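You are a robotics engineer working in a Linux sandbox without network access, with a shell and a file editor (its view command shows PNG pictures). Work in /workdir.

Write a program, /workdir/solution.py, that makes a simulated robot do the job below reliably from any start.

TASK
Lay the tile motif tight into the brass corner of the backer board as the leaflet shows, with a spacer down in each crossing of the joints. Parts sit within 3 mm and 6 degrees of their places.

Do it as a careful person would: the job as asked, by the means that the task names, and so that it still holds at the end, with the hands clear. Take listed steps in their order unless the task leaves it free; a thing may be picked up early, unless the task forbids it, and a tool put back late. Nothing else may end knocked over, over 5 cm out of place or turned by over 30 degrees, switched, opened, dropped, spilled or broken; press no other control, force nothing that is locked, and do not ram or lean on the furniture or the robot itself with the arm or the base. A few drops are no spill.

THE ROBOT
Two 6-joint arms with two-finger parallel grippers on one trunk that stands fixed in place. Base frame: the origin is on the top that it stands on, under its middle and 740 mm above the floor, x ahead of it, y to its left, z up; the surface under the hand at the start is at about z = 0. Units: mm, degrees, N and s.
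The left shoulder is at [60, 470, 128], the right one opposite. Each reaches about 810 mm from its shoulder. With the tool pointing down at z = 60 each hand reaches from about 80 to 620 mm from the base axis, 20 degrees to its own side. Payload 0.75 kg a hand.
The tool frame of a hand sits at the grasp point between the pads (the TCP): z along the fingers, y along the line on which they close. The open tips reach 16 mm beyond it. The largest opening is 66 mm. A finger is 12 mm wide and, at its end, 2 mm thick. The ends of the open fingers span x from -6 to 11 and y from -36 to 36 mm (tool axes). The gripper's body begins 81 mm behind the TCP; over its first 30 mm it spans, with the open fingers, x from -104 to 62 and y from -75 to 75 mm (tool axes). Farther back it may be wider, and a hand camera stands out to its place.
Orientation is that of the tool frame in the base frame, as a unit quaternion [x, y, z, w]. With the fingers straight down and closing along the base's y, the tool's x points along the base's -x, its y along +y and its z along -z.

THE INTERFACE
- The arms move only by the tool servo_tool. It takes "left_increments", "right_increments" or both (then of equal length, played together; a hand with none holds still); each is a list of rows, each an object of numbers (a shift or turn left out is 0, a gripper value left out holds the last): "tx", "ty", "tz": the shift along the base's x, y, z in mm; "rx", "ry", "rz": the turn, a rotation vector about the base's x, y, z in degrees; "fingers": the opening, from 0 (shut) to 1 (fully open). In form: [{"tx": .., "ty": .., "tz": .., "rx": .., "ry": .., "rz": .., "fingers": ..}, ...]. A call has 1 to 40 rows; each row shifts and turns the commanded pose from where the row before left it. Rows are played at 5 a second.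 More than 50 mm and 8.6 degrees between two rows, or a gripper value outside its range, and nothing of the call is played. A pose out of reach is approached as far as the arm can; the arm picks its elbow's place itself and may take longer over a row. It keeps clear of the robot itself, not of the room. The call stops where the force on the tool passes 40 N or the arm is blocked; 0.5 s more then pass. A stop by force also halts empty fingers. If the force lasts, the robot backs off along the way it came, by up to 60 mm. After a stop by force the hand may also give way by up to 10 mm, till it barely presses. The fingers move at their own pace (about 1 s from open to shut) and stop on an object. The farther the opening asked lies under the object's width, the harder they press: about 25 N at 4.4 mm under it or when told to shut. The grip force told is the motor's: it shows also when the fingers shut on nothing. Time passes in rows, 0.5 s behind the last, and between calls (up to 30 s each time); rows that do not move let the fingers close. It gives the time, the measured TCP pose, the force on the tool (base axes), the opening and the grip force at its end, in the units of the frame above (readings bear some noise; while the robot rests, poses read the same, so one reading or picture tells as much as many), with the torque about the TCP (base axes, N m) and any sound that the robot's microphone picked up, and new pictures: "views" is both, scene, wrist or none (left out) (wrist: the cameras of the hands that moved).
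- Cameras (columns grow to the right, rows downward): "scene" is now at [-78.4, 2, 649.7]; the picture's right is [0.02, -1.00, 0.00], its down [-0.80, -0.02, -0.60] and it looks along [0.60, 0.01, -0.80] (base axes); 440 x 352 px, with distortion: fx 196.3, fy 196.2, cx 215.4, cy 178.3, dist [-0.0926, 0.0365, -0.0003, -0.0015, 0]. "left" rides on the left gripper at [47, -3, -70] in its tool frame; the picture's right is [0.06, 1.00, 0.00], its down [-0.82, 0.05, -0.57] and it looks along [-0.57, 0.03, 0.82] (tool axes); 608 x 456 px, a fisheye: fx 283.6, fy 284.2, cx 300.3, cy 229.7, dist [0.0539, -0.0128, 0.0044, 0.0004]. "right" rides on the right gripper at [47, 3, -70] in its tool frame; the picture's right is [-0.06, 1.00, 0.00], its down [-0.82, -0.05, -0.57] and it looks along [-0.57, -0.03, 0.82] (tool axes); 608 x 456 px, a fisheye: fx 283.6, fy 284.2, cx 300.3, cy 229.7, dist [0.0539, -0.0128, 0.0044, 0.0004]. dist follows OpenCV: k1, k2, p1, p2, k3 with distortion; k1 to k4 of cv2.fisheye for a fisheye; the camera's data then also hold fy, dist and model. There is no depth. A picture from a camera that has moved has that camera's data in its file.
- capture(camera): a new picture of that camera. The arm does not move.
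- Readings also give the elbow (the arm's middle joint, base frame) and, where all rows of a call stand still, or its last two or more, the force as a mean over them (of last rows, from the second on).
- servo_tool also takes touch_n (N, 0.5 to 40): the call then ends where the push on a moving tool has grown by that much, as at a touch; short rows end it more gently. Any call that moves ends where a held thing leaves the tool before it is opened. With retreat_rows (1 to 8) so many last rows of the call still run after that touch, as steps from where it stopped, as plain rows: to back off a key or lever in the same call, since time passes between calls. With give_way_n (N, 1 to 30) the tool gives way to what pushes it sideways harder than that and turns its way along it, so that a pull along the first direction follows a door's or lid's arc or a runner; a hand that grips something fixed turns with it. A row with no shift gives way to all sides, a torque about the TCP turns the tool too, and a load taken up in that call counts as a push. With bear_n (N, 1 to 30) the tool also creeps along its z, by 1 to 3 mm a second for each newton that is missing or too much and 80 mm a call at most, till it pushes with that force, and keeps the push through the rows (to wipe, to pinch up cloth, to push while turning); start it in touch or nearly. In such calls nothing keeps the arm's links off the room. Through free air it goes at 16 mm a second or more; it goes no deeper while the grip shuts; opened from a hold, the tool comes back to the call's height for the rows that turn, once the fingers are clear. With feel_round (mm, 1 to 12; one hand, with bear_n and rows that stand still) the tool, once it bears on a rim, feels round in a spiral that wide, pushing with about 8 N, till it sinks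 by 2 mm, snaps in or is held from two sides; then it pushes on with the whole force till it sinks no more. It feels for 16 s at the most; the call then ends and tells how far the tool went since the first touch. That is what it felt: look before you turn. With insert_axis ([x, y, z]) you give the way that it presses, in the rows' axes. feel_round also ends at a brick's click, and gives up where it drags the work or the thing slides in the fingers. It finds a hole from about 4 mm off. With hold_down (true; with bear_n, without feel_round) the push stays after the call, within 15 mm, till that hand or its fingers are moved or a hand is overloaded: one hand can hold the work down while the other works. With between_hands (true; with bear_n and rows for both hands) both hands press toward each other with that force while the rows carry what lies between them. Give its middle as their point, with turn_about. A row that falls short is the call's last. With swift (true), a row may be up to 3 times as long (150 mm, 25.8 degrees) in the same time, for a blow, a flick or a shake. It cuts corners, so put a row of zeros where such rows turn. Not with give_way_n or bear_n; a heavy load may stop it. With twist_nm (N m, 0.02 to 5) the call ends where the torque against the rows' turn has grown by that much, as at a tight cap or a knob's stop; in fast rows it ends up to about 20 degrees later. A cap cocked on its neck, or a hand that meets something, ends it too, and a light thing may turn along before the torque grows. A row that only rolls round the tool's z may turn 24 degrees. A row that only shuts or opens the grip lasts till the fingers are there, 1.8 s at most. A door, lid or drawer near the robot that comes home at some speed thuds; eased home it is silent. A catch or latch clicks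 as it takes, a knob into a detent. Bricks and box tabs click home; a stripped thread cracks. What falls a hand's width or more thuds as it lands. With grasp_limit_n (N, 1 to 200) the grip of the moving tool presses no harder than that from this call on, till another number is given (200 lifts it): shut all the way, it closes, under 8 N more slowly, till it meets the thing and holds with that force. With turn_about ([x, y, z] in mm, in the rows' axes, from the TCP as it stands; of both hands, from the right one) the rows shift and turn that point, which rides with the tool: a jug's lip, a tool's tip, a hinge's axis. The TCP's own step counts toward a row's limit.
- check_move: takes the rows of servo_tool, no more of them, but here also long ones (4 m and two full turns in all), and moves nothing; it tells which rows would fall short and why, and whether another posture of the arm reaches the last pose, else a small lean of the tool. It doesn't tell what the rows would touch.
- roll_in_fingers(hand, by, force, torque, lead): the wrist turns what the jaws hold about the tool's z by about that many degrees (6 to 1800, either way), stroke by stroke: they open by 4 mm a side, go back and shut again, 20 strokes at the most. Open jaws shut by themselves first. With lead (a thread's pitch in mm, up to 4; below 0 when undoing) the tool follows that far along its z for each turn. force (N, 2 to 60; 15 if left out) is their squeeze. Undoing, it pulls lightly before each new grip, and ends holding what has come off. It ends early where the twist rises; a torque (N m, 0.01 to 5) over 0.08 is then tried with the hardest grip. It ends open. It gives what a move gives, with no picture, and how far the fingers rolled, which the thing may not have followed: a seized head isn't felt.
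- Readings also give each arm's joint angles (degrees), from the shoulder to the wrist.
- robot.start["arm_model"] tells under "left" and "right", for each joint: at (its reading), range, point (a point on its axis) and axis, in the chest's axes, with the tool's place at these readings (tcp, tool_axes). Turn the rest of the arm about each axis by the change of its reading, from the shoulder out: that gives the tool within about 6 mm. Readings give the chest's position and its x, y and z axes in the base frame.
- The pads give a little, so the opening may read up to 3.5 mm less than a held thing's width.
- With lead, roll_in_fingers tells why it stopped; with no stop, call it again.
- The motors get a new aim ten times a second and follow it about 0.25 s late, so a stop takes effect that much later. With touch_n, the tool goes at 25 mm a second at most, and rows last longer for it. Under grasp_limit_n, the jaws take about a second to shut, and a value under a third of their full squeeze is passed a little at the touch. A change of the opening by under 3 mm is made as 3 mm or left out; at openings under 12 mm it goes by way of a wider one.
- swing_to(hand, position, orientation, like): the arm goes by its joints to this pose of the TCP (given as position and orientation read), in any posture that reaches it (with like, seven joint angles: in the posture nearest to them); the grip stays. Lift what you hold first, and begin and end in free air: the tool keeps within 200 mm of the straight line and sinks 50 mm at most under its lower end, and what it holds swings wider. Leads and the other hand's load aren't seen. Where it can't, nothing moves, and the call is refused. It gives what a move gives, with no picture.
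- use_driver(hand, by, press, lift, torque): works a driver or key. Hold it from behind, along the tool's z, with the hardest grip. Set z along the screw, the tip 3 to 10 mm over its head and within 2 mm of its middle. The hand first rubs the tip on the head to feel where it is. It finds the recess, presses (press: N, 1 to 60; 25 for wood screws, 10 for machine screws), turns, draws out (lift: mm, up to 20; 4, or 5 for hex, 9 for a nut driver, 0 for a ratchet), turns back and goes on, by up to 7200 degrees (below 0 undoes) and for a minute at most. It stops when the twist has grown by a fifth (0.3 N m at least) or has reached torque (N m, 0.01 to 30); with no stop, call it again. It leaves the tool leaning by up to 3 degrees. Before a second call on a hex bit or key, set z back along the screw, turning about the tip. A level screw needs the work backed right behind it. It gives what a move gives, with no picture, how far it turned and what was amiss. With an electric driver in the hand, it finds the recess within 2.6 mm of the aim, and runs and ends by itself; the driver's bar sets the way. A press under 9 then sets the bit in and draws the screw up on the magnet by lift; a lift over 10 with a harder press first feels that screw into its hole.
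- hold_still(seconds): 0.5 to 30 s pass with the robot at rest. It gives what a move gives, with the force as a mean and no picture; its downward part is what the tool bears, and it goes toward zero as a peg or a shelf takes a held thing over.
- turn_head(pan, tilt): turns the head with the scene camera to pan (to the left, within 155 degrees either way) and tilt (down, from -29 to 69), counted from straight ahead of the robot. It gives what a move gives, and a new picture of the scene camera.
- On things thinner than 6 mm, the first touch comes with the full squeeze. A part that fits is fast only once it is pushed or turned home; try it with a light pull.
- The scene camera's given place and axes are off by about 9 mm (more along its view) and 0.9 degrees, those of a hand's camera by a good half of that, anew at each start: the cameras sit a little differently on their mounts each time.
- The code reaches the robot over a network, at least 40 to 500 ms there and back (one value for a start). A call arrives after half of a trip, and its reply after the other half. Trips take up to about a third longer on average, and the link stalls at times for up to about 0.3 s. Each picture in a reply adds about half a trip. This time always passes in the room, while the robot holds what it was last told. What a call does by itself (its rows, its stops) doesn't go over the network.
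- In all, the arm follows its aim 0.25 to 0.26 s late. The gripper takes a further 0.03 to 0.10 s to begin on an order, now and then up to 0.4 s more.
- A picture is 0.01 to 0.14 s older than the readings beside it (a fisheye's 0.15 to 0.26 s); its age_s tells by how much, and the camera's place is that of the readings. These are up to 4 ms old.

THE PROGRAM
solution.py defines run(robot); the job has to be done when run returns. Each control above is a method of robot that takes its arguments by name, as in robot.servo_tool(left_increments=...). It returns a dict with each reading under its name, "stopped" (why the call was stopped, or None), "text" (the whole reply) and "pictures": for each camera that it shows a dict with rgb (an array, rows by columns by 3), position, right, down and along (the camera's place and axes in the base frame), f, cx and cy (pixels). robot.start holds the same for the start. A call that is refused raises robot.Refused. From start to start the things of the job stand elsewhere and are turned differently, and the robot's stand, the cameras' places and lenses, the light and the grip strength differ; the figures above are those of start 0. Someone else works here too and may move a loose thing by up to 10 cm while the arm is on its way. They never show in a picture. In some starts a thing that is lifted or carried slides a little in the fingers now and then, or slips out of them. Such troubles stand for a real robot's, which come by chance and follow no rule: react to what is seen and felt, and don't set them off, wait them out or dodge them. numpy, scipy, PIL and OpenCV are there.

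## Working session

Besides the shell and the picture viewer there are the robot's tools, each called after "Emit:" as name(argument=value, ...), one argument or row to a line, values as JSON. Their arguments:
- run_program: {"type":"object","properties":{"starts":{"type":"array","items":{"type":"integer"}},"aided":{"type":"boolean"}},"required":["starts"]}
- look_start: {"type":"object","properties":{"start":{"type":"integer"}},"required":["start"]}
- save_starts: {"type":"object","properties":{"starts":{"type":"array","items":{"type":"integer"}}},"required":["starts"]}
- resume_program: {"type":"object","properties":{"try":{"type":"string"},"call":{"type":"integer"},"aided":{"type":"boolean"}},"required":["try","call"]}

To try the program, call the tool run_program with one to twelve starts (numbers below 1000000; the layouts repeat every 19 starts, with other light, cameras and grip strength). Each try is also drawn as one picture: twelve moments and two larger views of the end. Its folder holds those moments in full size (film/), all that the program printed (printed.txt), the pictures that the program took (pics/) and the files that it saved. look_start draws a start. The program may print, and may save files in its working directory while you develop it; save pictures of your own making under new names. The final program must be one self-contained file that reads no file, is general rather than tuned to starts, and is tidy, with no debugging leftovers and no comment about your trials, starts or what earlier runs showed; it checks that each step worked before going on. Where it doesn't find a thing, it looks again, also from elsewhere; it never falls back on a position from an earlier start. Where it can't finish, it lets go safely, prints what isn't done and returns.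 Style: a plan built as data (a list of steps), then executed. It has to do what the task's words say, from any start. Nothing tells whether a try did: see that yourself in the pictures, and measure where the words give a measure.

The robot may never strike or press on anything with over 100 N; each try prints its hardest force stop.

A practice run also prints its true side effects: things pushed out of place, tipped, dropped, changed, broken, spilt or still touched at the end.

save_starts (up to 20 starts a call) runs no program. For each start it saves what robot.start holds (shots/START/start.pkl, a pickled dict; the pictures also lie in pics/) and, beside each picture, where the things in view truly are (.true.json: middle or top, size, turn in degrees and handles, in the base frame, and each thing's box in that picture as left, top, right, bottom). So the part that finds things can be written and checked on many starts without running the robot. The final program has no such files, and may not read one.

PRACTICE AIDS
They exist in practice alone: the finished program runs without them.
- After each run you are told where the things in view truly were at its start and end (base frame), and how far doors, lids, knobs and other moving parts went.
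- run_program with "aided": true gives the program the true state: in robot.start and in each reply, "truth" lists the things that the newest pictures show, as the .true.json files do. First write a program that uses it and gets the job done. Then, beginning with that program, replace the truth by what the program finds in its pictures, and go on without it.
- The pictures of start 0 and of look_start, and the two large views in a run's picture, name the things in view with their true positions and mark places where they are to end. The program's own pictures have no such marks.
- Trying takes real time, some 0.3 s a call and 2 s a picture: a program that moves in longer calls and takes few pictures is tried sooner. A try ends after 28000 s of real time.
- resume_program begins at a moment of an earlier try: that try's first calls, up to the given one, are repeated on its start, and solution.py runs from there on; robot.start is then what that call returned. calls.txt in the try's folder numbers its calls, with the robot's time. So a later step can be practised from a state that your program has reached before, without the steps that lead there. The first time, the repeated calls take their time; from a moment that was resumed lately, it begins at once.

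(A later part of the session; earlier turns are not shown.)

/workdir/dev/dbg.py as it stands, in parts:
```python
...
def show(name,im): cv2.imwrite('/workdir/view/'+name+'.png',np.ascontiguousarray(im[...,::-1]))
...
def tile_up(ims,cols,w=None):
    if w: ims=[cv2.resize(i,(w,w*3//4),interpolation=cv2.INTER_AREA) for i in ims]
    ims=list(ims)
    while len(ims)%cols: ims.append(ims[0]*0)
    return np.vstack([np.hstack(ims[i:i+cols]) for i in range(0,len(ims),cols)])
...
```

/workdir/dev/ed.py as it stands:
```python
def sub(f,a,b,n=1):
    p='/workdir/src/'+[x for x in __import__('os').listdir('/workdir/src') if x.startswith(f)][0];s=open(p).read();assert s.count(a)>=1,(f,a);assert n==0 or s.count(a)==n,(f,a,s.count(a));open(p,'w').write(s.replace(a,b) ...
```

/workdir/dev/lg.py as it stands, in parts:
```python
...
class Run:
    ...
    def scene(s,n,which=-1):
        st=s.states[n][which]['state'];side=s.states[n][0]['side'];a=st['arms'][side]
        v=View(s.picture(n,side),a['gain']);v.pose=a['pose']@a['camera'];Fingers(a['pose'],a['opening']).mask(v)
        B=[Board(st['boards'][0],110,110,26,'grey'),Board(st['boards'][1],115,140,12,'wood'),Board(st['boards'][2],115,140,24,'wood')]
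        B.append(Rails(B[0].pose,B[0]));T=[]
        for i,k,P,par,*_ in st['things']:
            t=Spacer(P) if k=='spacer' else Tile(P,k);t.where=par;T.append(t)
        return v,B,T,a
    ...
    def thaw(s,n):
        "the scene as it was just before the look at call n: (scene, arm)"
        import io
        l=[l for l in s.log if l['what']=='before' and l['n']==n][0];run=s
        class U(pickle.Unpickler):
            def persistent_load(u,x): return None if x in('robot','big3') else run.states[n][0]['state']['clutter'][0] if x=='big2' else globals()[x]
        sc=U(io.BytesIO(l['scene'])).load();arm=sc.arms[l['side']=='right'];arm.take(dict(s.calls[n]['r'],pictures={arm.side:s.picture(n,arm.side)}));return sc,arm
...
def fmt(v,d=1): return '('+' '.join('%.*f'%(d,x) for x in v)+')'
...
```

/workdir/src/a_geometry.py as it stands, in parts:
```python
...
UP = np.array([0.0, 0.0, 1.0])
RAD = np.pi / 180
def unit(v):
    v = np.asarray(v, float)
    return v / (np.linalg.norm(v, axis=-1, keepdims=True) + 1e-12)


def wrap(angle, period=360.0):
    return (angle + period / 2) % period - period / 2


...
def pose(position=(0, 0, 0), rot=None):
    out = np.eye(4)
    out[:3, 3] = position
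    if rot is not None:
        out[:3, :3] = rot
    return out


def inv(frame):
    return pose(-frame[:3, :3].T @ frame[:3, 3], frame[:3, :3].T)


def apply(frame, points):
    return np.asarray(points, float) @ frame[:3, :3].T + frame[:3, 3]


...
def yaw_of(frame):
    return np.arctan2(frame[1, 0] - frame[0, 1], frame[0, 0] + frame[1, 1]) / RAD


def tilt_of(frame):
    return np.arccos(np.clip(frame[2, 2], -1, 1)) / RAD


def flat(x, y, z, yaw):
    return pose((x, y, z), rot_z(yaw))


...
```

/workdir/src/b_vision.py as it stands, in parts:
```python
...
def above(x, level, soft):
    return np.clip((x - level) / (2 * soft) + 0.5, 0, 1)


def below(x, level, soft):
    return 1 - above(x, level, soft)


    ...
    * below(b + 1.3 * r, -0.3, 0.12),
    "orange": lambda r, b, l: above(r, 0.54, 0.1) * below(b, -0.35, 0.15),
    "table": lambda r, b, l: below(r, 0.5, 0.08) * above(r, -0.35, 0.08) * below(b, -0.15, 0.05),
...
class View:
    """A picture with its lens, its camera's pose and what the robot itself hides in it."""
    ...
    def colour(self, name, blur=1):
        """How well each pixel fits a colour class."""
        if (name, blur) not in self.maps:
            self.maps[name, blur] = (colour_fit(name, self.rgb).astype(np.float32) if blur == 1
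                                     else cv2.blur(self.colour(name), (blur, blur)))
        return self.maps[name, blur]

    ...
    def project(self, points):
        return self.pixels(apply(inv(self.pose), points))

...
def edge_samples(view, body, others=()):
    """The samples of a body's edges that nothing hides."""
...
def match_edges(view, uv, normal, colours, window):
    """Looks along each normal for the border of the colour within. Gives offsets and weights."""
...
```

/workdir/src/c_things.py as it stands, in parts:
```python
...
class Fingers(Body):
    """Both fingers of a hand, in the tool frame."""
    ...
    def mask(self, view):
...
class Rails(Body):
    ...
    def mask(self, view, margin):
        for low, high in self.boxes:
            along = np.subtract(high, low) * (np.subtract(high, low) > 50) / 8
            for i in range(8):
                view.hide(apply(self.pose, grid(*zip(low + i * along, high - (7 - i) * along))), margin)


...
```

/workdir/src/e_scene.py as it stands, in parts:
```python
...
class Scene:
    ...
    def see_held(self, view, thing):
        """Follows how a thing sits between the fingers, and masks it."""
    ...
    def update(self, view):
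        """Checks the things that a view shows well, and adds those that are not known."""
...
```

```bash
cd /workdir; python3 dev/lg.py crop 009:0@240,241,244,245,250,254; python3 dev/lg.py tr 009:6 240 256 | cut -c1-150; python3 dev/lg.py tr 009:8 240 254 | cut -c1-150
```

```text
240 r lower r3 o10.8 g22 F(4 4 -0) tip(-27.0 25.2 53.4) B64/152 sp/r(-27.7 25.7 47.2) y-0.1 t0.2 21/78 m0.87
241 r lower r3 o10.8 g22 F(4 2 -2) tip(-25.3 25.8 52.1) B58/148 sp/r(-26.0 26.3 45.9) y0.0 t0.2 30/78 m0.88
242 r set_space r4 o10.8 g22 F(0 -2 9) tip(-25.0 23.3 48.7) B47/129 sp/r(-25.7 23.8 42.6) y0.2 t0.9 31/79 m0.88
243 r lower r3 o10.8 g22 F(-7 -4 1) tip(-27.1 24.8 53.3) B62/148 sp/r(-27.7 25.2 47.2) y0.3 t1.3 25/77 m0.88
244 r lower r3 o10.8 g22 F(3 2 1) tip(-27.5 24.5 53.6) B60/147 sp/r(-28.1 24.9 47.5) y0.3 t1.4 30/77 m0.87
245 r lower r3 o10.8 g22 F(2 2 1) tip(-26.1 24.6 51.2) B50/142 sp/r(-26.6 25.1 45.1) y-0.1 t1.7 30/77 m0.87
246 r set_space r4 o10.8 g22 F(2 -2 11) tip(-26.1 23.6 47.9) B57/134 sp/r(-26.8 24.0 41.8) y-0.2 t1.0 29/78 m0.88
247 r lower r3 o10.8 g22 F(-5 -3 0) tip(-23.9 25.5 49.0) B54/142 sp/r(-24.5 26.0 42.9) y0.1 t0.6 32/78 m0.88
248 r lower r3 o10.8 g22 F(-4 -4 -1) tip(-25.8 25.2 50.6) B47/145 sp/r(-26.4 25.7 44.6) y0.1 t0.6 33/78 m0.87
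249 r set_space r4 o10.8 g22 F(1 -2 9) tip(-25.8 23.1 47.7) B45/132 sp/r(-26.6 23.5 41.6) y0.1 t0.7 32/77 m0.87
250 r lower r3 o10.8 g23 F(-5 -4 -0) tip(-25.1 24.0 50.9) B52/138 sp/r(-25.7 24.5 44.8) y0.2 t1.5 27/77 m0.87
251 r set_space r4 o10.8 g22 F(3 -2 10) tip(-25.7 22.5 47.4) B45/126 sp/r(-26.5 22.8 41.4) y-0.2 t1.0 29/77 m0.88
252 r set_space r4 o10.8 g22 F(-5 -4 5) tip(-25.6 21.9 47.4) B47/123 sp/r(-26.3 22.3 41.4) y-0.3 t0.6 29/77 m0.88
253 r set_space r4 o10.8 g22 F(1 -0 10) tip(-25.5 21.5 47.3) B48/122 sp/r(-26.2 21.8 41.4) y0.2 t1.2 31/78 m0.87
254 r set_space r4 o10.8 g22 F(-7 -5 8) tip(-25.6 21.4 47.2) B48/123 sp/r(-26.2 21.7 41.3) y0.4 t0.8 27/77 m0.87
   !! a spacer does not go into its crossing
255 r free_hand r6 o10.8 g22 F(-1 -0 -4) 
256 r cruise r12 o10.8 g22 F(4 5 -2) tip(49.4 163.6 66.9) B54/78 sp/r(51.7 167.6 63.2) y37.1 t45.9 38/78 m0.84
240 r close_on r6 o10.5 g29 F(2 2 -3) tip(-278.4 -156.7 43.9) B11/11 sp/r(-278.5 -149.7 39.4) y-43.2 t54.6 37/75 m0.64
241 r cruise r13 o10.5 g29 F(-8 -8 -1) tip(-26.9 26.9 74.2) B29/117 sp/r(-26.6 26.1 66.0) y0.1 t0.4 37/82 m0.76
242 r lower r7 o10.5 g29 F(1 2 2) tip(-27.8 27.5 53.8) B17/106 sp/r(-22.8 32.0 43.8) y-0.8 t3.3 53/76 m0.72
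243 r lower r4 o10.5 g29 F(-6 -6 -1) tip(-31.3 21.6 56.2) B21/107 sp/r(-26.7 25.8 45.9) y-0.2 t1.0 48/73 m0.73
244 r set_space r4 o10.5 g29 F(7 4 7) tip(-31.1 20.7 51.8) B21/106 sp/r(-27.4 24.0 41.3) y29.3 t5.1 34/80 m0.68
245 r set_space r9 o10.5 g29 F(6 7 6) tip(-62.2 24.9 51.2) B88/151 sp/r(-58.2 26.2 40.5) y-0.7 t1.6 30/78 m0.68
246 r set_space r9 o10.5 g29 F(-4 -8 6) tip(-31.9 23.3 51.4) B48/109 sp/r(-27.8 24.9 40.7) y-0.4 t0.2 29/78 m0.79
247 r set_space r4 o10.5 g29 F(5 3 8) tip(-30.5 23.9 51.2) B45/103 sp/r(-26.4 25.3 40.6) y-0.3 t1.3 26/77 m0.79
248 r set_space r3 o10.5 g29 F(-8 -7 6) tip(-30.2 24.0 51.3) B43/102 sp/r(-26.2 25.7 40.7) y-0.3 t0.3 29/77 m0.77
249 r set_space r3 o10.5 g28 F(5 3 8) tip(-29.4 23.8 51.2) B45/101 sp/r(-25.3 25.3 40.6) y-0.1 t1.2 22/77 m0.75
250 r set_space r4 o10.5 g29 F(5 4 9) tip(-29.1 24.0 51.1) B45/102 sp/r(-25.1 25.4 40.6) y-0.4 t1.5 25/77 m0.77
251 r set_space r4 o10.5 g29 F(-6 -6 8) tip(-29.0 23.8 51.2) B45/101 sp/r(-25.0 25.5 40.7) y-0.3 t0.8 28/77 m0.77
252 r set_space r4 o10.5 g29 F(6 6 9) tip(-28.7 23.7 51.2) B44/102 sp/r(-24.7 25.2 40.6) y-0.7 t1.1 27/78 m0.77
253 r set_space r4 o10.5 g29 F(6 4 8) tip(-28.9 24.2 51.1) B44/100 sp/r(-24.8 25.7 40.5) y-0.2 t1.7 32/78 m0.76
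   !! a spacer does not go into its crossing
254 r free_hand r6 o10.5 g29 F(-1 -1 -4) 
```

View /workdir/view/a.png

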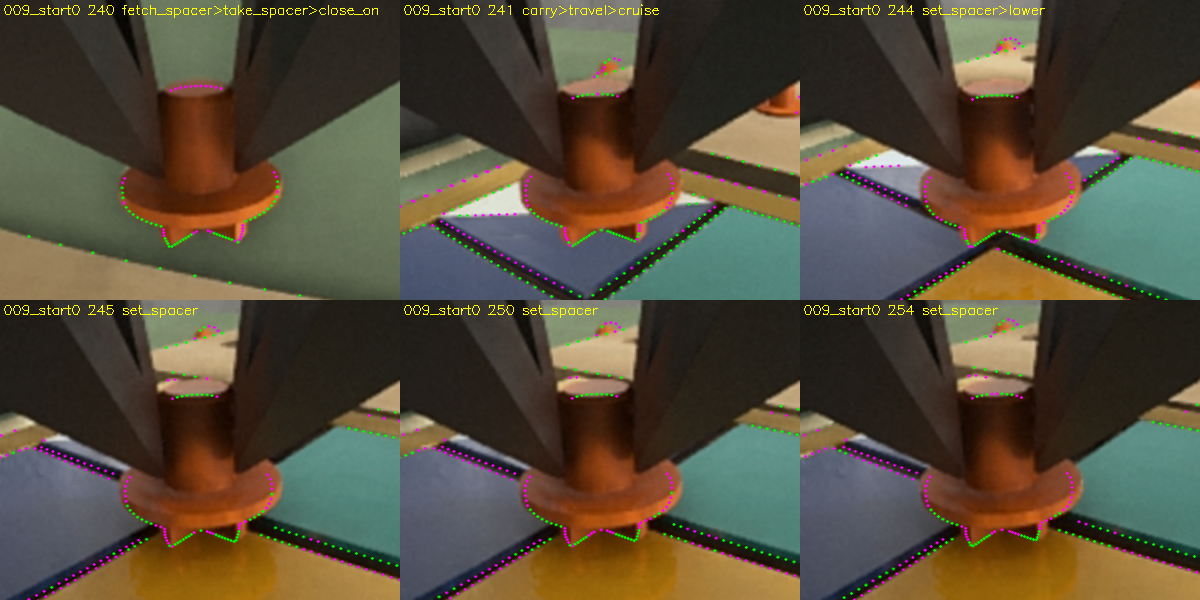

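```bash
cd /workdir; cat > dev/s1.py <<'E'
exec(open('/workdir/dev/lg.py').read().split('if __name__')[0])
def true_backer(R,n):
    for k in sorted(R.calls,key=lambda k:abs(k-n)):
        for t in R.calls[k]['r'].get('truth') or []:
            if t['name']=='backer board': return flat(*t['centre'][:2],0,t['yaw'])
def true_spacer(R,n,c):
    T=[t for t in R.calls[n]['r'].get('truth') or [] if t['name']=='tile spacer']
    return min(T,key=lambda t:np.linalg.norm(c-t['centre'])) if T else None
if __name__=='__main__':
  for d in sorted(glob.glob('/workdir/runs/%s_start*'%sys.argv[1])):
    R=Run(d.split('/')[-1]);last=None
    for n,l in R.calls.items():
        if n not in R.states or not l['stack'] or not l['stack'][0].startswith('set_spacer') or len(l['stack'])>1: continue
        st=R.states[n][0]['state'];side=R.states[n][0]['side'];H=[t for t in st['things'] if t[3]==side]
        if not H or H[0][0]==last and n<ln+12: continue
        last=H[0][0];ln=n;P=true_backer(R,n)@inv(st['boards'][0]);S=P@H[0][2];c=apply(S,(0,0,5));t=true_spacer(R,n,c)
        if not t: continue
        eye=(P@st['arms'][side]['pose']@st['arms'][side]['camera'])[:3,3];f=unit((c-eye)*(1,1,0));e=c-t['centre']
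        print(d.split('start')[1],n,side[0],'fwd %.1f lat %.1f up %.1f'%(e@f,e@np.cross(UP,f),e[2]),'yaw %.0f'%wrap(yaw_of(S)-t['yaw'],90),'tilt',t['tilt'],'truez',t['centre'][2]-5,'elev %.0f'%(np.arcsin(unit(eye-c)[2])/RAD),'m%.2f'%H[0][6],'B%d/%d'%tuple(np.add(st['shares'][0],st['shares'][3])),'local',fmt((inv(st['arms'][side]['pose'])@H[0][2])[:3,3]))
E
python3 dev/s1.py 009
```

```text
0 245 r fwd 7.4 lat -0.2 up -4.5 yaw 3 tilt 1 truez 43.0 elev 24 m0.75 B0/55 local (6.3 0.3 28.4)
0 279 r fwd 5.9 lat -0.4 up -3.1 yaw -0 tilt 0 truez 43.0 elev 23 m0.89 B36/81 local (8.3 -0.0 25.7)
0 314 r fwd 8.9 lat -0.3 up -5.2 yaw 1 tilt 3 truez 43.0 elev 26 m0.86 B100/209 local (6.5 0.2 28.5)
0 361 l fwd 10.0 lat -0.4 up -5.0 yaw -10 tilt 2 truez 43.0 elev 22 m0.65 B62/111 local (6.6 -0.2 30.4)
1 271 r fwd 4.3 lat -0.3 up -2.4 yaw -6 tilt 2 truez 43.0 elev 24 m0.85 B1/50 local (9.6 -0.9 23.8)
1 304 r fwd -0.4 lat 0.2 up 0.5 yaw -0 tilt 1 truez 41.0 elev 26 m0.89 B4/76 local (10.5 -0.0 19.9)
1 321 r fwd 7.0 lat 0.4 up -4.7 yaw -10 tilt 2 truez 43.0 elev 26 m0.90 B33/82 local (7.5 -1.1 28.7)
1 356 r fwd 3.5 lat 0.2 up -1.8 yaw 1 tilt 3 truez 43.0 elev 25 m0.83 B74/116 local (8.3 0.1 23.1)
1 370 r fwd 0.3 lat 0.7 up 0.7 yaw 1 tilt 0 truez 36.0 elev 25 m0.83 B20/56 local (10.4 0.0 19.2)
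1 381 r fwd 0.7 lat 0.1 up 0.6 yaw 1 tilt 0 truez 36.0 elev 25 m0.85 B33/58 local (9.8 0.0 20.5)
10 239 r fwd 4.7 lat -0.0 up 1.4 yaw 2 tilt 6 truez 39.0 elev 19 m0.86 B2/58 local (8.9 0.0 21.6)
10 264 r fwd 7.8 lat 0.2 up -3.9 yaw -5 tilt 1 truez 43.0 elev 23 m0.87 B27/84 local (7.9 -0.6 27.2)
10 298 r fwd -0.2 lat 0.1 up 0.1 yaw 0 tilt 1 truez 43.0 elev 23 m0.84 B25/77 local (9.9 -0.1 19.7)
10 321 r fwd 0.1 lat -0.2 up 0.4 yaw 0 tilt 0 truez 36.0 elev 24 m0.82 B23/61 local (10.8 -0.1 19.9)
10 344 r fwd 9.0 lat -1.4 up -5.5 yaw 0 tilt 1 truez 43.0 elev 24 m0.84 B34/66 local (6.1 -0.8 31.0)
10 375 r fwd -0.1 lat -0.4 up -0.0 yaw 0 tilt 0 truez 37.0 elev 24 m0.64 B23/52 local (9.2 -0.1 19.8)
12 313 r fwd 5.8 lat -0.2 up -3.6 yaw 2 tilt 0 truez 43.0 elev 26 m0.87 B1/54 local (8.8 0.1 24.9)
12 346 r fwd 1.8 lat -0.7 up -0.9 yaw 1 tilt 0 truez 42.0 elev 26 m0.90 B1/49 local (8.8 0.1 21.8)
12 357 r fwd -0.1 lat -0.4 up 0.3 yaw -0 tilt 0 truez 36.0 elev 26 m0.88 B21/55 local (10.2 0.1 18.5)
12 368 r fwd 3.6 lat -0.3 up -2.5 yaw -4 tilt 10 truez 43.0 elev 18 m0.84 B4/43 local (10.1 -0.5 23.8)
3 259 l fwd 6.9 lat 0.8 up -3.5 yaw -4 tilt 6 truez 44.0 elev 20 m0.83 B0/55 local (8.9 0.8 26.1)
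3 313 l fwd 5.1 lat -0.1 up -3.2 yaw -3 tilt 13 truez 44.0 elev 12 m0.84 B0/60 local (11.1 0.1 20.7)
4 277 r fwd 3.3 lat -0.4 up -0.5 yaw 5 tilt 10 truez 38.0 elev 14 m0.76 B27/85 local (9.0 -0.3 22.5)
4 288 r fwd 12.4 lat 0.8 up -5.9 yaw 4 tilt 8 truez 44.0 elev 19 m0.82 B21/54 local (5.4 0.6 32.7)
4 329 l fwd 0.9 lat -0.3 up -0.2 yaw -4 tilt 9 truez 38.0 elev 16 m0.75 B1/20 local (10.0 0.1 19.0)
4 364 l fwd 9.3 lat -0.3 up -5.6 yaw 1 tilt 1 truez 43.0 elev 25 m0.78 B28/60 local (6.7 0.2 30.3)
4 385 l fwd 4.2 lat 0.6 up -2.1 yaw -6 tilt 7 truez 42.0 elev 18 m0.82 B10/41 local (8.6 0.2 24.6)
5 254 r fwd 0.7 lat 0.7 up 0.3 yaw 0 tilt 0 truez 36.0 elev 26 m0.85 B0/47 local (10.4 0.1 18.3)
6 234 r fwd -1.5 lat -0.5 up -0.4 yaw 42 tilt 21 truez 44.0 elev 16 m0.88 B50/131 local (9.2 -0.1 20.0)
6 246 r fwd -1.6 lat 0.4 up 0.8 yaw 41 tilt 21 truez 41.0 elev 16 m0.88 B57/134 local (8.6 -0.2 19.8)
8 244 r fwd 6.7 lat 0.3 up -2.7 yaw 35 tilt 9 truez 44.0 elev 13 m0.68 B21/106 local (8.4 -0.3 26.8)
```

```bash
cd /workdir; cat > dev/s2.py <<'E'
exec(open('/workdir/dev/lg.py').read().split('if __name__')[0])
ims=[];Rs={}
for a in sys.argv[1:]:
    run,n=a.split('@');n=int(n);R=Rs.setdefault(run,Run(run));v,B,T,arm=R.scene(n,0);h=[t for t in T if t.where in('left','right')][0]
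    c=v.project(apply(h.pose,(0,0,5))).round().astype(int);sl=np.s_[c[1]-50:c[1]+50,c[0]-50:c[0]+50]
    im=np.clip(v.rgb[sl],0,255);o=v.colour('orange')[sl];m=np.stack([o*255,o*255,v.hidden[sl]*160],-1)
    x=cv2.resize(np.hstack([im,m])[::-1,::-1].astype('uint8'),None,fx=2.3,fy=2.3,interpolation=cv2.INTER_CUBIC);cv2.putText(x,a,(233,12),0,.45,(255,255,0),1);ims.append(x)
show('a',tile_up(ims,3))
E
python3 dev/s2.py 009:0@244 009:0@313 009:1@320 009:10@343 009:10@297 009:12@312 009:3@258 009:4@287 009:6@233 009:8@243 009:2@249 009:5@268
```

```text
Traceback (most recent call last):
  File "/workdir/dev/s2.py", line 4, in <module>
    run,n=a.split('@');n=int(n);R=Rs.setdefault(run,Run(run));v,B,T,arm=R.scene(n,0);h=[t for t in T if t.where in('left','right')][0]
                                                                        ~~~~~~~^^^^^
  File "<string>", line 13, in scene
KeyError: 249
```

View /workdir/view/a.png

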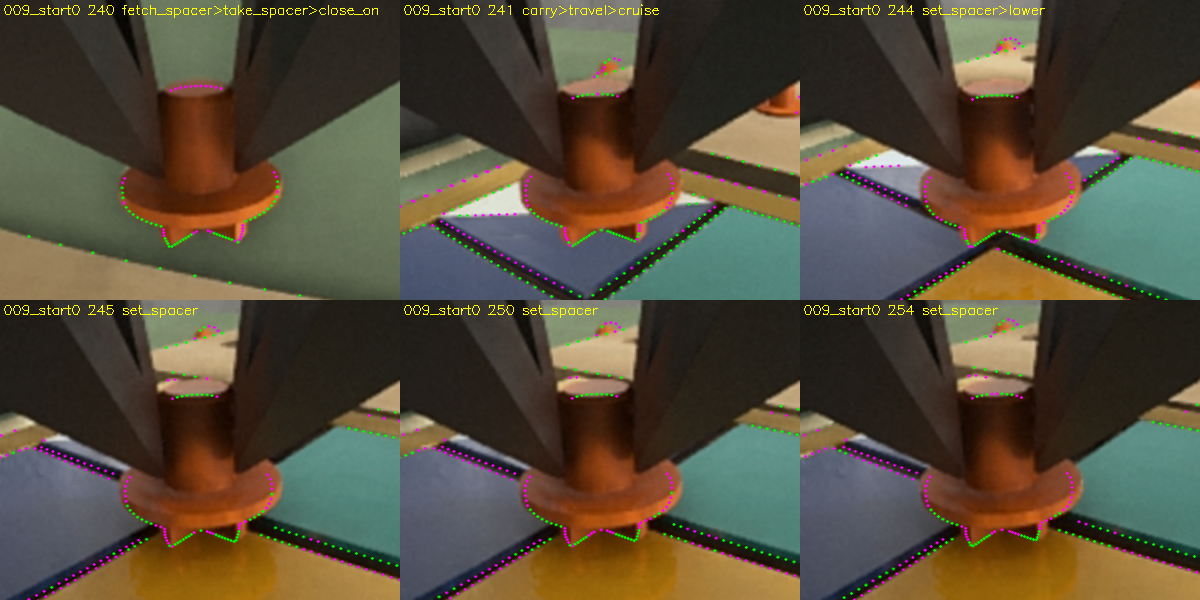

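```bash
cd /workdir; sed -i 's/v,B,T,arm=R.scene(n,0)/n=max(k for k in R.states if k<=n);v,B,T,arm=R.scene(n,0)/' dev/s2.py; python3 dev/s2.py 009:0@244 009:0@313 009:1@320 009:10@343 009:10@297 009:12@312 009:3@258 009:4@287 009:6@233 009:8@243 009:2@249 009:5@268 && echo ok
```

```text
ok
```

View /workdir/view/a.png

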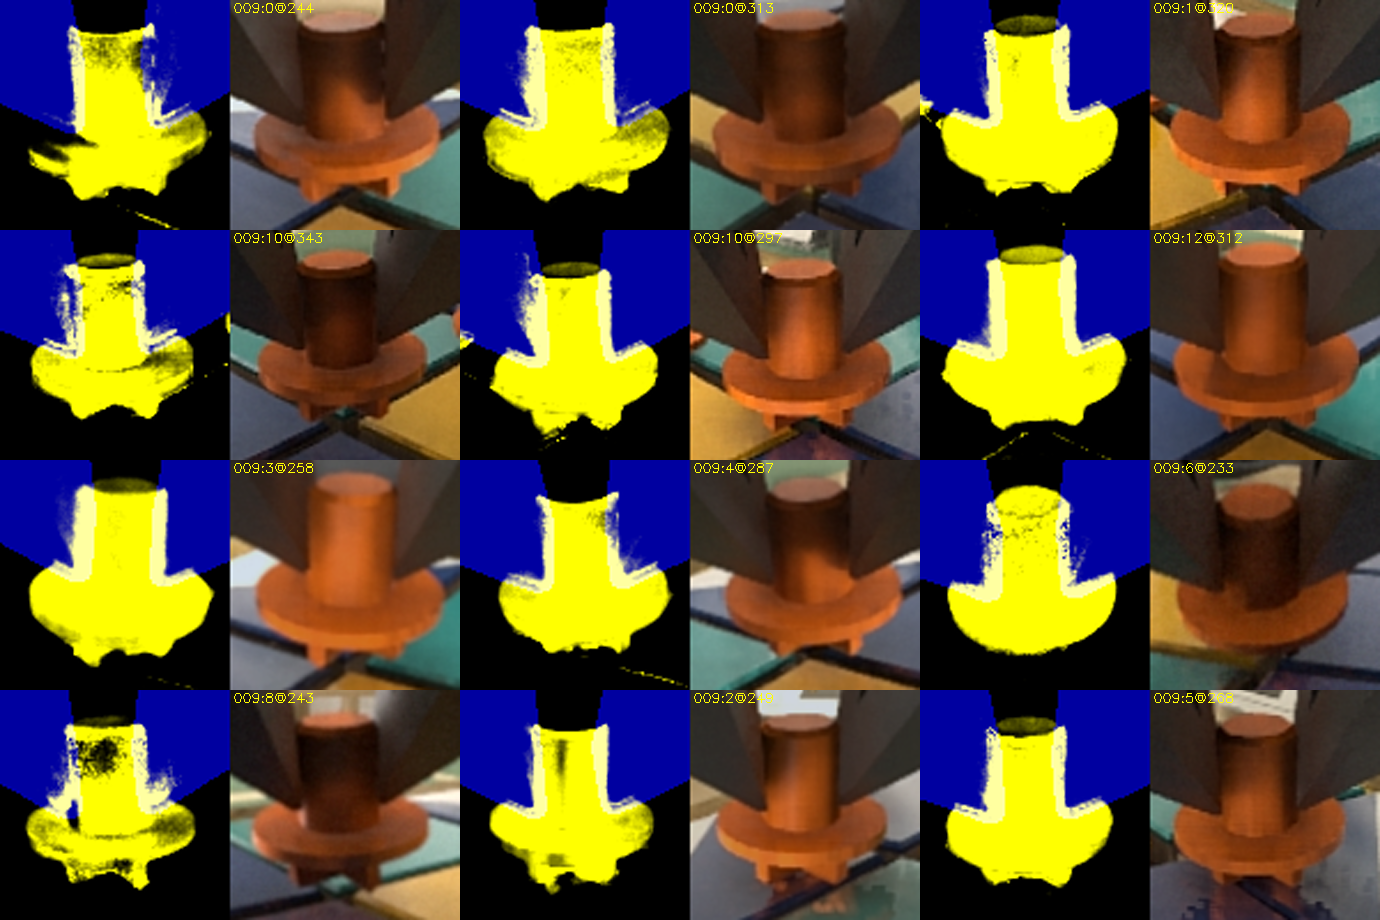

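```bash
cd /workdir; cat > dev/s3.py <<'E'
exec(open('/workdir/dev/lg.py').read().split('if __name__')[0])
ims=[];Rs={}
for a in sys.argv[1:]:
    run,n=a.split('@');n=int(n);R=Rs.get(run) or Rs.setdefault(run,Run(run));n=max(k for k in R.states if k<=n);v,B,T,arm=R.scene(n,0);h=[t for t in T if t.where in('left','right')][0]
    c=v.project(apply(h.pose,(0,0,5))).round().astype(int);sl=np.s_[c[1]-50:c[1]+50,c[0]-50:c[0]+50]
    L=np.log(v.rgb[sl]+8);r=L[...,0]-L[...,1];b=L[...,2]-L[...,1];f=r+.35*b
    m=cv2.applyColorMap(np.clip((f+.1)/.7*255,0,255).astype('uint8'),cv2.COLORMAP_TURBO)[...,::-1]
    x=cv2.resize(m[::-1,::-1].astype('uint8'),None,fx=2.3,fy=2.3,interpolation=cv2.INTER_CUBIC);cv2.putText(x,a,(3,12),0,.45,(255,255,255),1);ims.append(x)
im=tile_up(ims,6);bar=cv2.applyColorMap(np.tile(np.linspace(0,255,im.shape[1]),(20,1)).astype('uint8'),cv2.COLORMAP_TURBO)[...,::-1].copy()
for k in range(7): cv2.putText(bar,'|%.1f'%(k/10-.1),(int(k/7*im.shape[1]),14),0,.5,(255,255,255),1)
show('a',np.vstack([im,bar]))
E
python3 dev/s3.py 009:0@244 009:0@313 009:1@320 009:10@343 009:10@297 009:12@312 009:3@258 009:4@287 009:6@233 009:8@243 009:2@249 009:5@268 && echo ok
```

```text
ok
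```

View /workdir/view/a.png

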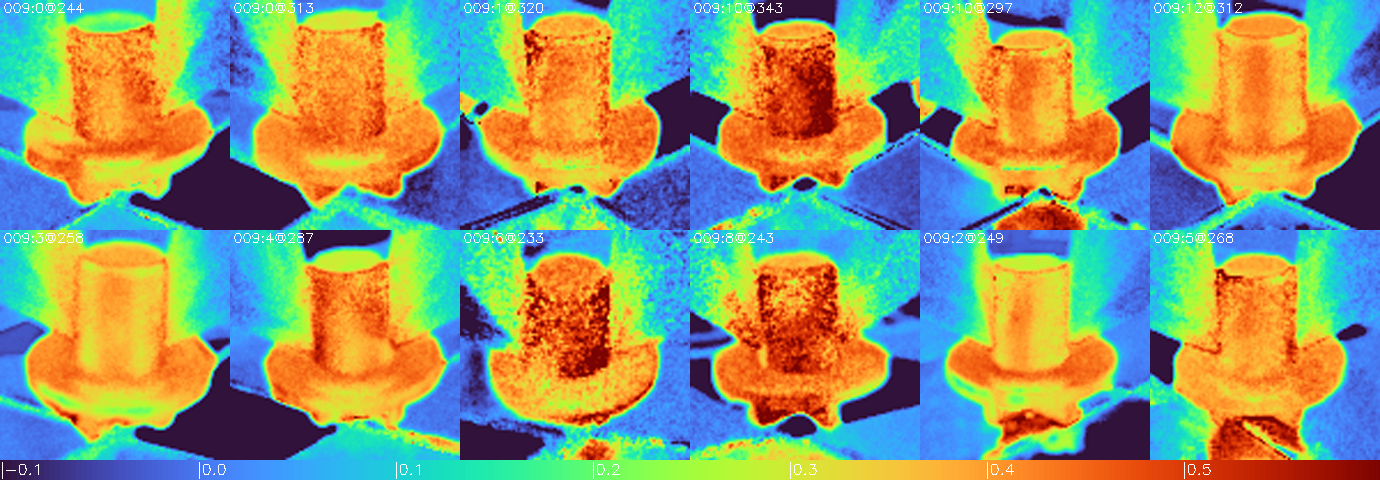

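```bash
cd /workdir; python3 - <<'E'
exec(open('/workdir/dev/ed.py').read())
sub('b','"orange": lambda r, b, l: above(r, 0.54, 0.1) * below(b, -0.35, 0.15),','"orange": lambda r, b, l: above(r + 0.35 * b, 0.2, 0.06) * below(b + 0.3 * r, 0.02, 0.06),')
E
cat > dev/s4.py <<'E'
exec(open('/workdir/dev/s1.py').read().split('\nif __name__')[0])
import time
def episodes(R,kind='spacer'):
    ep=[]
    for l in R.log:
        if l['what']!='look': continue
        H=[t for t in l['state']['things'] if t[3]==l['side'] and (t[1]=='spacer')==(kind=='spacer')]
        if ep and (not H or H[0][0]!=ep[0][1] or 'close_on' in ' '.join(l['stack'])): yield [e[0] for e in ep];ep=[]
        if H: ep.append((l['n'],H[0][0]))
    if ep: yield [e[0] for e in ep]
def held_view(R,n):
    sc,arm=R.thaw(n);v=View(arm.picture,arm.gain);arm.pose=R.states[n][0]['state']['arms'][arm.side]['pose'];v.pose=arm.pose@arm.camera;Fingers(arm.pose,arm.opening).mask(v);return sc,arm,v
def err(R,n,arm,v):
    P=true_backer(R,n)@inv(R.states[n][0]['state']['boards'][0]);S=P@arm.held.pose;c=apply(S,(0,0,5));t=true_spacer(R,n,c)
    if not t or np.linalg.norm(c-t['centre'])>25: return None
    f=unit((c-apply(P,v.eye))*(1,1,0));e=c-t['centre'];return np.array([e@f,e@np.cross(UP,f),e[2],wrap(yaw_of(S)-t['yaw'],90),tilt_of(S)-t['tilt']])
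def lean_of(L): return np.arctan2(L[0,2],-L[2,2])/RAD
if __name__=='__main__':
  ALL=[]
  for d in sorted(glob.glob('/workdir/runs/%s_start*'%sys.argv[1])):
    R=Run(d.split('/')[-1])
    for ep in episodes(R):
        keep=None;E=[];M=[];t0=time.time();Ls=[]
        for n in ep[:8]:
            sc,arm,v=held_view(R,n)
            if keep: vars(arm.held).update(keep)
            else: L0=arm.held.local
            sc.see_held(v,arm.held);keep={k:x for k,x in vars(arm.held).items() if k!='parent'};M.append(arm.held.match);Ls.append(np.r_[arm.held.local[[0,2],3],lean_of(arm.held.local)])
            if 'lower' in R.calls[n]['stack'][-1] and (e:=err(R,n,arm,v)) is not None: E.append(e)
        if E:
            ALL+=E[:3];print(d.split('start')[1],ep[0],arm.side[0],'prior',fmt([*L0[[0,2],3],lean_of(L0)]),'1st',fmt(Ls[0]),'last',fmt(Ls[-1]),'m%.2f-%.2f'%(min(M),max(M)),'err',fmt(np.mean(E[:3],0)),'%.0fs'%(time.time()-t0))
  print('median abs',np.median(np.abs(ALL),0),'90%',np.percentile(np.abs(ALL),90,0),'mean',np.median(ALL,0))
E
python3 dev/s4.py 009
```

```text
0 240 r prior (9.7 18.8 -40.0) 1st (9.6 19.3 -40.3) last (9.5 19.3 -40.3) m0.88-0.95 err (-0.4 0.2 0.4 1.0 -0.2) 0s
0 275 r prior (10.5 19.9 -40.0) 1st (10.7 19.0 -41.6) last (10.6 18.9 -41.3) m0.91-0.96 err (-0.4 0.2 1.0 -0.7 0.2) 0s
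0 309 r prior (10.1 18.4 -40.0) 1st (10.5 17.7 -48.0) last (10.5 17.7 -47.9) m0.81-0.92 err (0.4 -0.8 0.9 2.5 2.2) 0s
0 355 l prior (11.0 20.2 -40.0) 1st (10.7 19.5 -41.3) last (10.3 20.0 -40.5) m0.86-0.93 err (-0.6 -0.4 0.7 -1.0 -0.3) 0s
1 267 r prior (9.2 19.4 -40.0) 1st (11.3 18.1 -42.9) last (11.2 17.9 -42.6) m0.93-0.96 err (-0.2 0.1 0.5 -1.5 0.4) 0s
1 301 r prior (10.8 20.1 -40.0) 1st (10.8 19.8 -40.2) last (10.5 19.4 -40.4) m0.93-0.97 err (-0.2 0.2 0.4 -0.2 -0.1) 0s
1 316 r prior (9.9 20.2 -40.0) 1st (10.0 19.6 -40.0) last (10.1 19.5 -39.8) m0.76-0.95 err (-0.8 0.6 0.8 0.9 -0.0) 1s
1 351 r prior (9.1 19.2 -40.0) 1st (9.8 18.7 -41.0) last (9.7 18.6 -40.7) m0.67-0.97 err (0.1 0.1 0.8 -1.5 0.2) 0s
1 366 r prior (10.6 19.7 -40.0) 1st (10.4 19.3 -41.1) last (10.4 19.2 -41.0) m0.88-0.97 err (0.7 0.5 0.4 0.9 0.0) 0s
1 377 r prior (9.6 19.4 -40.0) 1st (9.1 19.5 -40.8) last (9.9 20.0 -40.6) m0.72-0.95 err (-0.1 0.3 0.9 1.9 -0.4) 0s
10 235 r prior (10.0 18.6 -40.0) 1st (10.4 17.8 -40.2) last (10.4 18.0 -40.3) m0.89-0.95 err (-0.5 0.1 0.5 2.7 0.3) 0s
10 259 r prior (10.3 19.4 -40.0) 1st (10.8 18.7 -41.9) last (10.8 18.3 -41.7) m0.80-0.93 err (-0.2 -0.3 0.8 -0.5 -0.3) 0s
10 294 r prior (9.7 20.2 -40.0) 1st (9.9 19.8 -41.1) last (9.9 19.7 -40.9) m0.73-0.96 err (-0.0 0.1 0.2 0.1 -0.2) 0s
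10 317 r prior (10.7 20.6 -40.0) 1st (10.8 19.9 -41.1) last (10.9 19.8 -40.9) m0.83-0.98 err (-0.2 -0.3 0.2 0.2 0.5) 0s
10 340 r prior (9.9 20.3 -40.0) 1st (9.9 20.0 -42.1) last (9.9 19.9 -42.0) m0.80-0.96 err (-1.0 -1.0 0.4 -0.5 0.1) 0s
10 372 r prior (10.0 19.1 -40.0) 1st (9.5 18.9 -40.1) last (9.1 19.3 -35.6) m0.82-0.96 err (-1.2 -0.6 0.6 -0.5 -0.8) 0s
12 310 r prior (8.8 18.3 -40.0) 1st (10.9 17.7 -41.6) last (10.8 17.5 -41.2) m0.91-0.94 err (-0.8 0.0 0.2 -0.2 0.8) 0s
12 343 r prior (8.7 19.3 -40.0) 1st (9.6 19.0 -40.8) last (9.5 19.1 -40.2) m0.88-0.97 err (-0.5 -0.6 0.4 -0.2 -0.1) 0s
12 354 r prior (10.5 18.6 -40.0) 1st (10.2 18.5 -40.5) last (10.3 18.4 -40.3) m0.78-0.96 err (0.4 -0.4 0.4 -0.6 0.4) 0s
12 364 r prior (10.5 18.5 -40.0) 1st (10.2 18.5 -40.3) last (10.1 18.5 -40.3) m0.90-0.97 err (-0.5 -0.3 0.6 -0.7 -0.2) 0s
2 246 r prior (9.3 21.4 -40.0) 1st (9.9 20.4 -41.9) last (8.6 22.3 -45.8) m0.80-0.95 err (0.9 -1.2 -0.1 5.6 2.9) 1s
3 256 l prior (10.7 20.0 -40.0) 1st (10.6 19.8 -40.3) last (10.9 19.3 -39.4) m0.90-0.94 err (1.1 -0.3 0.6 -1.5 -0.6) 0s
3 310 l prior (9.4 19.5 -40.0) 1st (9.5 18.7 -50.9) last (9.5 18.7 -50.6) m0.84-0.92 err (2.0 -0.1 0.3 6.5 -10.7) 0s
4 274 r prior (9.7 20.2 -40.0) 1st (10.0 19.4 -43.5) last (9.9 19.4 -43.4) m0.84-0.95 err (-0.8 0.7 0.3 0.6 -1.0) 0s
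4 285 r prior (10.2 19.0 -40.0) 1st (9.6 19.3 -39.9) last (9.8 19.1 -39.8) m0.89-0.97 err (-0.1 -0.2 -0.4 -0.6 0.1) 0s
4 326 l prior (8.9 19.1 -40.0) 1st (10.1 18.8 -39.2) last (10.0 18.7 -39.2) m0.85-0.94 err (-0.1 -1.2 0.1 0.2 -0.4) 0s
4 360 l prior (10.6 19.3 -40.0) 1st (10.1 19.8 -47.9) last (11.6 16.6 -40.5) m0.78-0.94 err (-2.8 0.1 2.1 3.0 -0.3) 0s
4 381 l prior (9.8 20.2 -40.0) 1st (10.3 19.3 -40.2) last (10.5 19.1 -40.6) m0.85-0.95 err (-1.1 -0.2 0.9 -1.3 0.6) 0s
5 250 r prior (11.2 18.6 -40.0) 1st (10.5 18.3 -40.3) last (10.5 18.2 -40.2) m0.89-0.93 err (0.4 0.9 0.1 -0.6 0.2) 0s
5 262 r prior (9.8 20.0 -40.0) 1st (10.0 19.4 -39.9) last (10.1 19.2 -40.0) m0.70-0.96 err (0.4 -0.1 0.1 0.9 -0.0) 0s
6 228 r prior (10.0 20.1 -40.0) 1st (10.5 19.8 -42.7) last (6.8 21.9 -26.5) m0.83-0.93 err (0.1 0.1 0.5 -18.4 1.1) 1s
8 240 r prior (10.2 20.5 -40.0) 1st (10.8 19.9 -42.9) last (10.6 20.0 -42.6) m0.73-0.94 err (-0.6 0.8 0.3 1.5 -0.9) 1s
median abs [ 0.53  0.33  0.45  0.92  0.38] 90% [ 1.15  0.93  1.11  2.61  2.52] mean [-0.17 -0.06  0.45  0.11  0.02]
```

```bash
cd /workdir; cat > dev/s5.py <<'E'
exec(open('/workdir/dev/s4.py').read().split('\nif __name__')[0])
ims=[]
for a in sys.argv[1:]:
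    run,ns=a.split('@');R=Run(run);ns=list(map(int,ns.split(',')));ep=[e for e in episodes(R) if ns[0] in e][0];keep=None
    for n in ep:
        if n>ns[-1]: break
        sc,arm,v=held_view(R,n);hid=v.hidden.copy()
        if keep: vars(arm.held).update(keep)
        h=arm.held;sc.see_held(v,h);keep={k:x for k,x in vars(h).items() if k!='parent'};v.hidden=hid
        if n in ns:
            z=3;c=v.project(apply(h.pose,(0,0,5))).round().astype(int)-55;im=cv2.resize(np.clip(v.rgb[c[1]:c[1]+110,c[0]:c[0]+110]*1.2,0,255).astype('uint8'),None,fx=z,fy=z,interpolation=cv2.INTER_CUBIC)
            P,uv,nr,cc,nm=edge_samples(v,h);o,w=match_edges(v,uv,nr,cc,2)
            for p,oo,ww in zip(uv-c,o,w): cv2.circle(im,tuple((((p+.5)*z-.5)*16).astype(int)),13,(0,255,0) if ww>.3 and abs(oo)<1.2 else (255,0,255),-1,cv2.LINE_AA,4)
            im=im[::-1,::-1].copy();e=err(R,n,arm,v)
            for i,t in enumerate(['%s@%d m%.2f lean %.0f roll %.0f'%(run[4:],n,h.match,lean_of(h.local),h.local[1,2]/RAD),fmt(e) if e is not None else '']): cv2.putText(im,t,(3,12+14*i),0,.45,(255,255,0),1)
            ims.append(im)
show('a',tile_up(ims,4))
E
python3 dev/s5.py 009:0@309,312 009:3@310,312 009:4@360,362 009:2@246,248 009:6@228,230,231,233 && echo ok
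```

```text
ok
```

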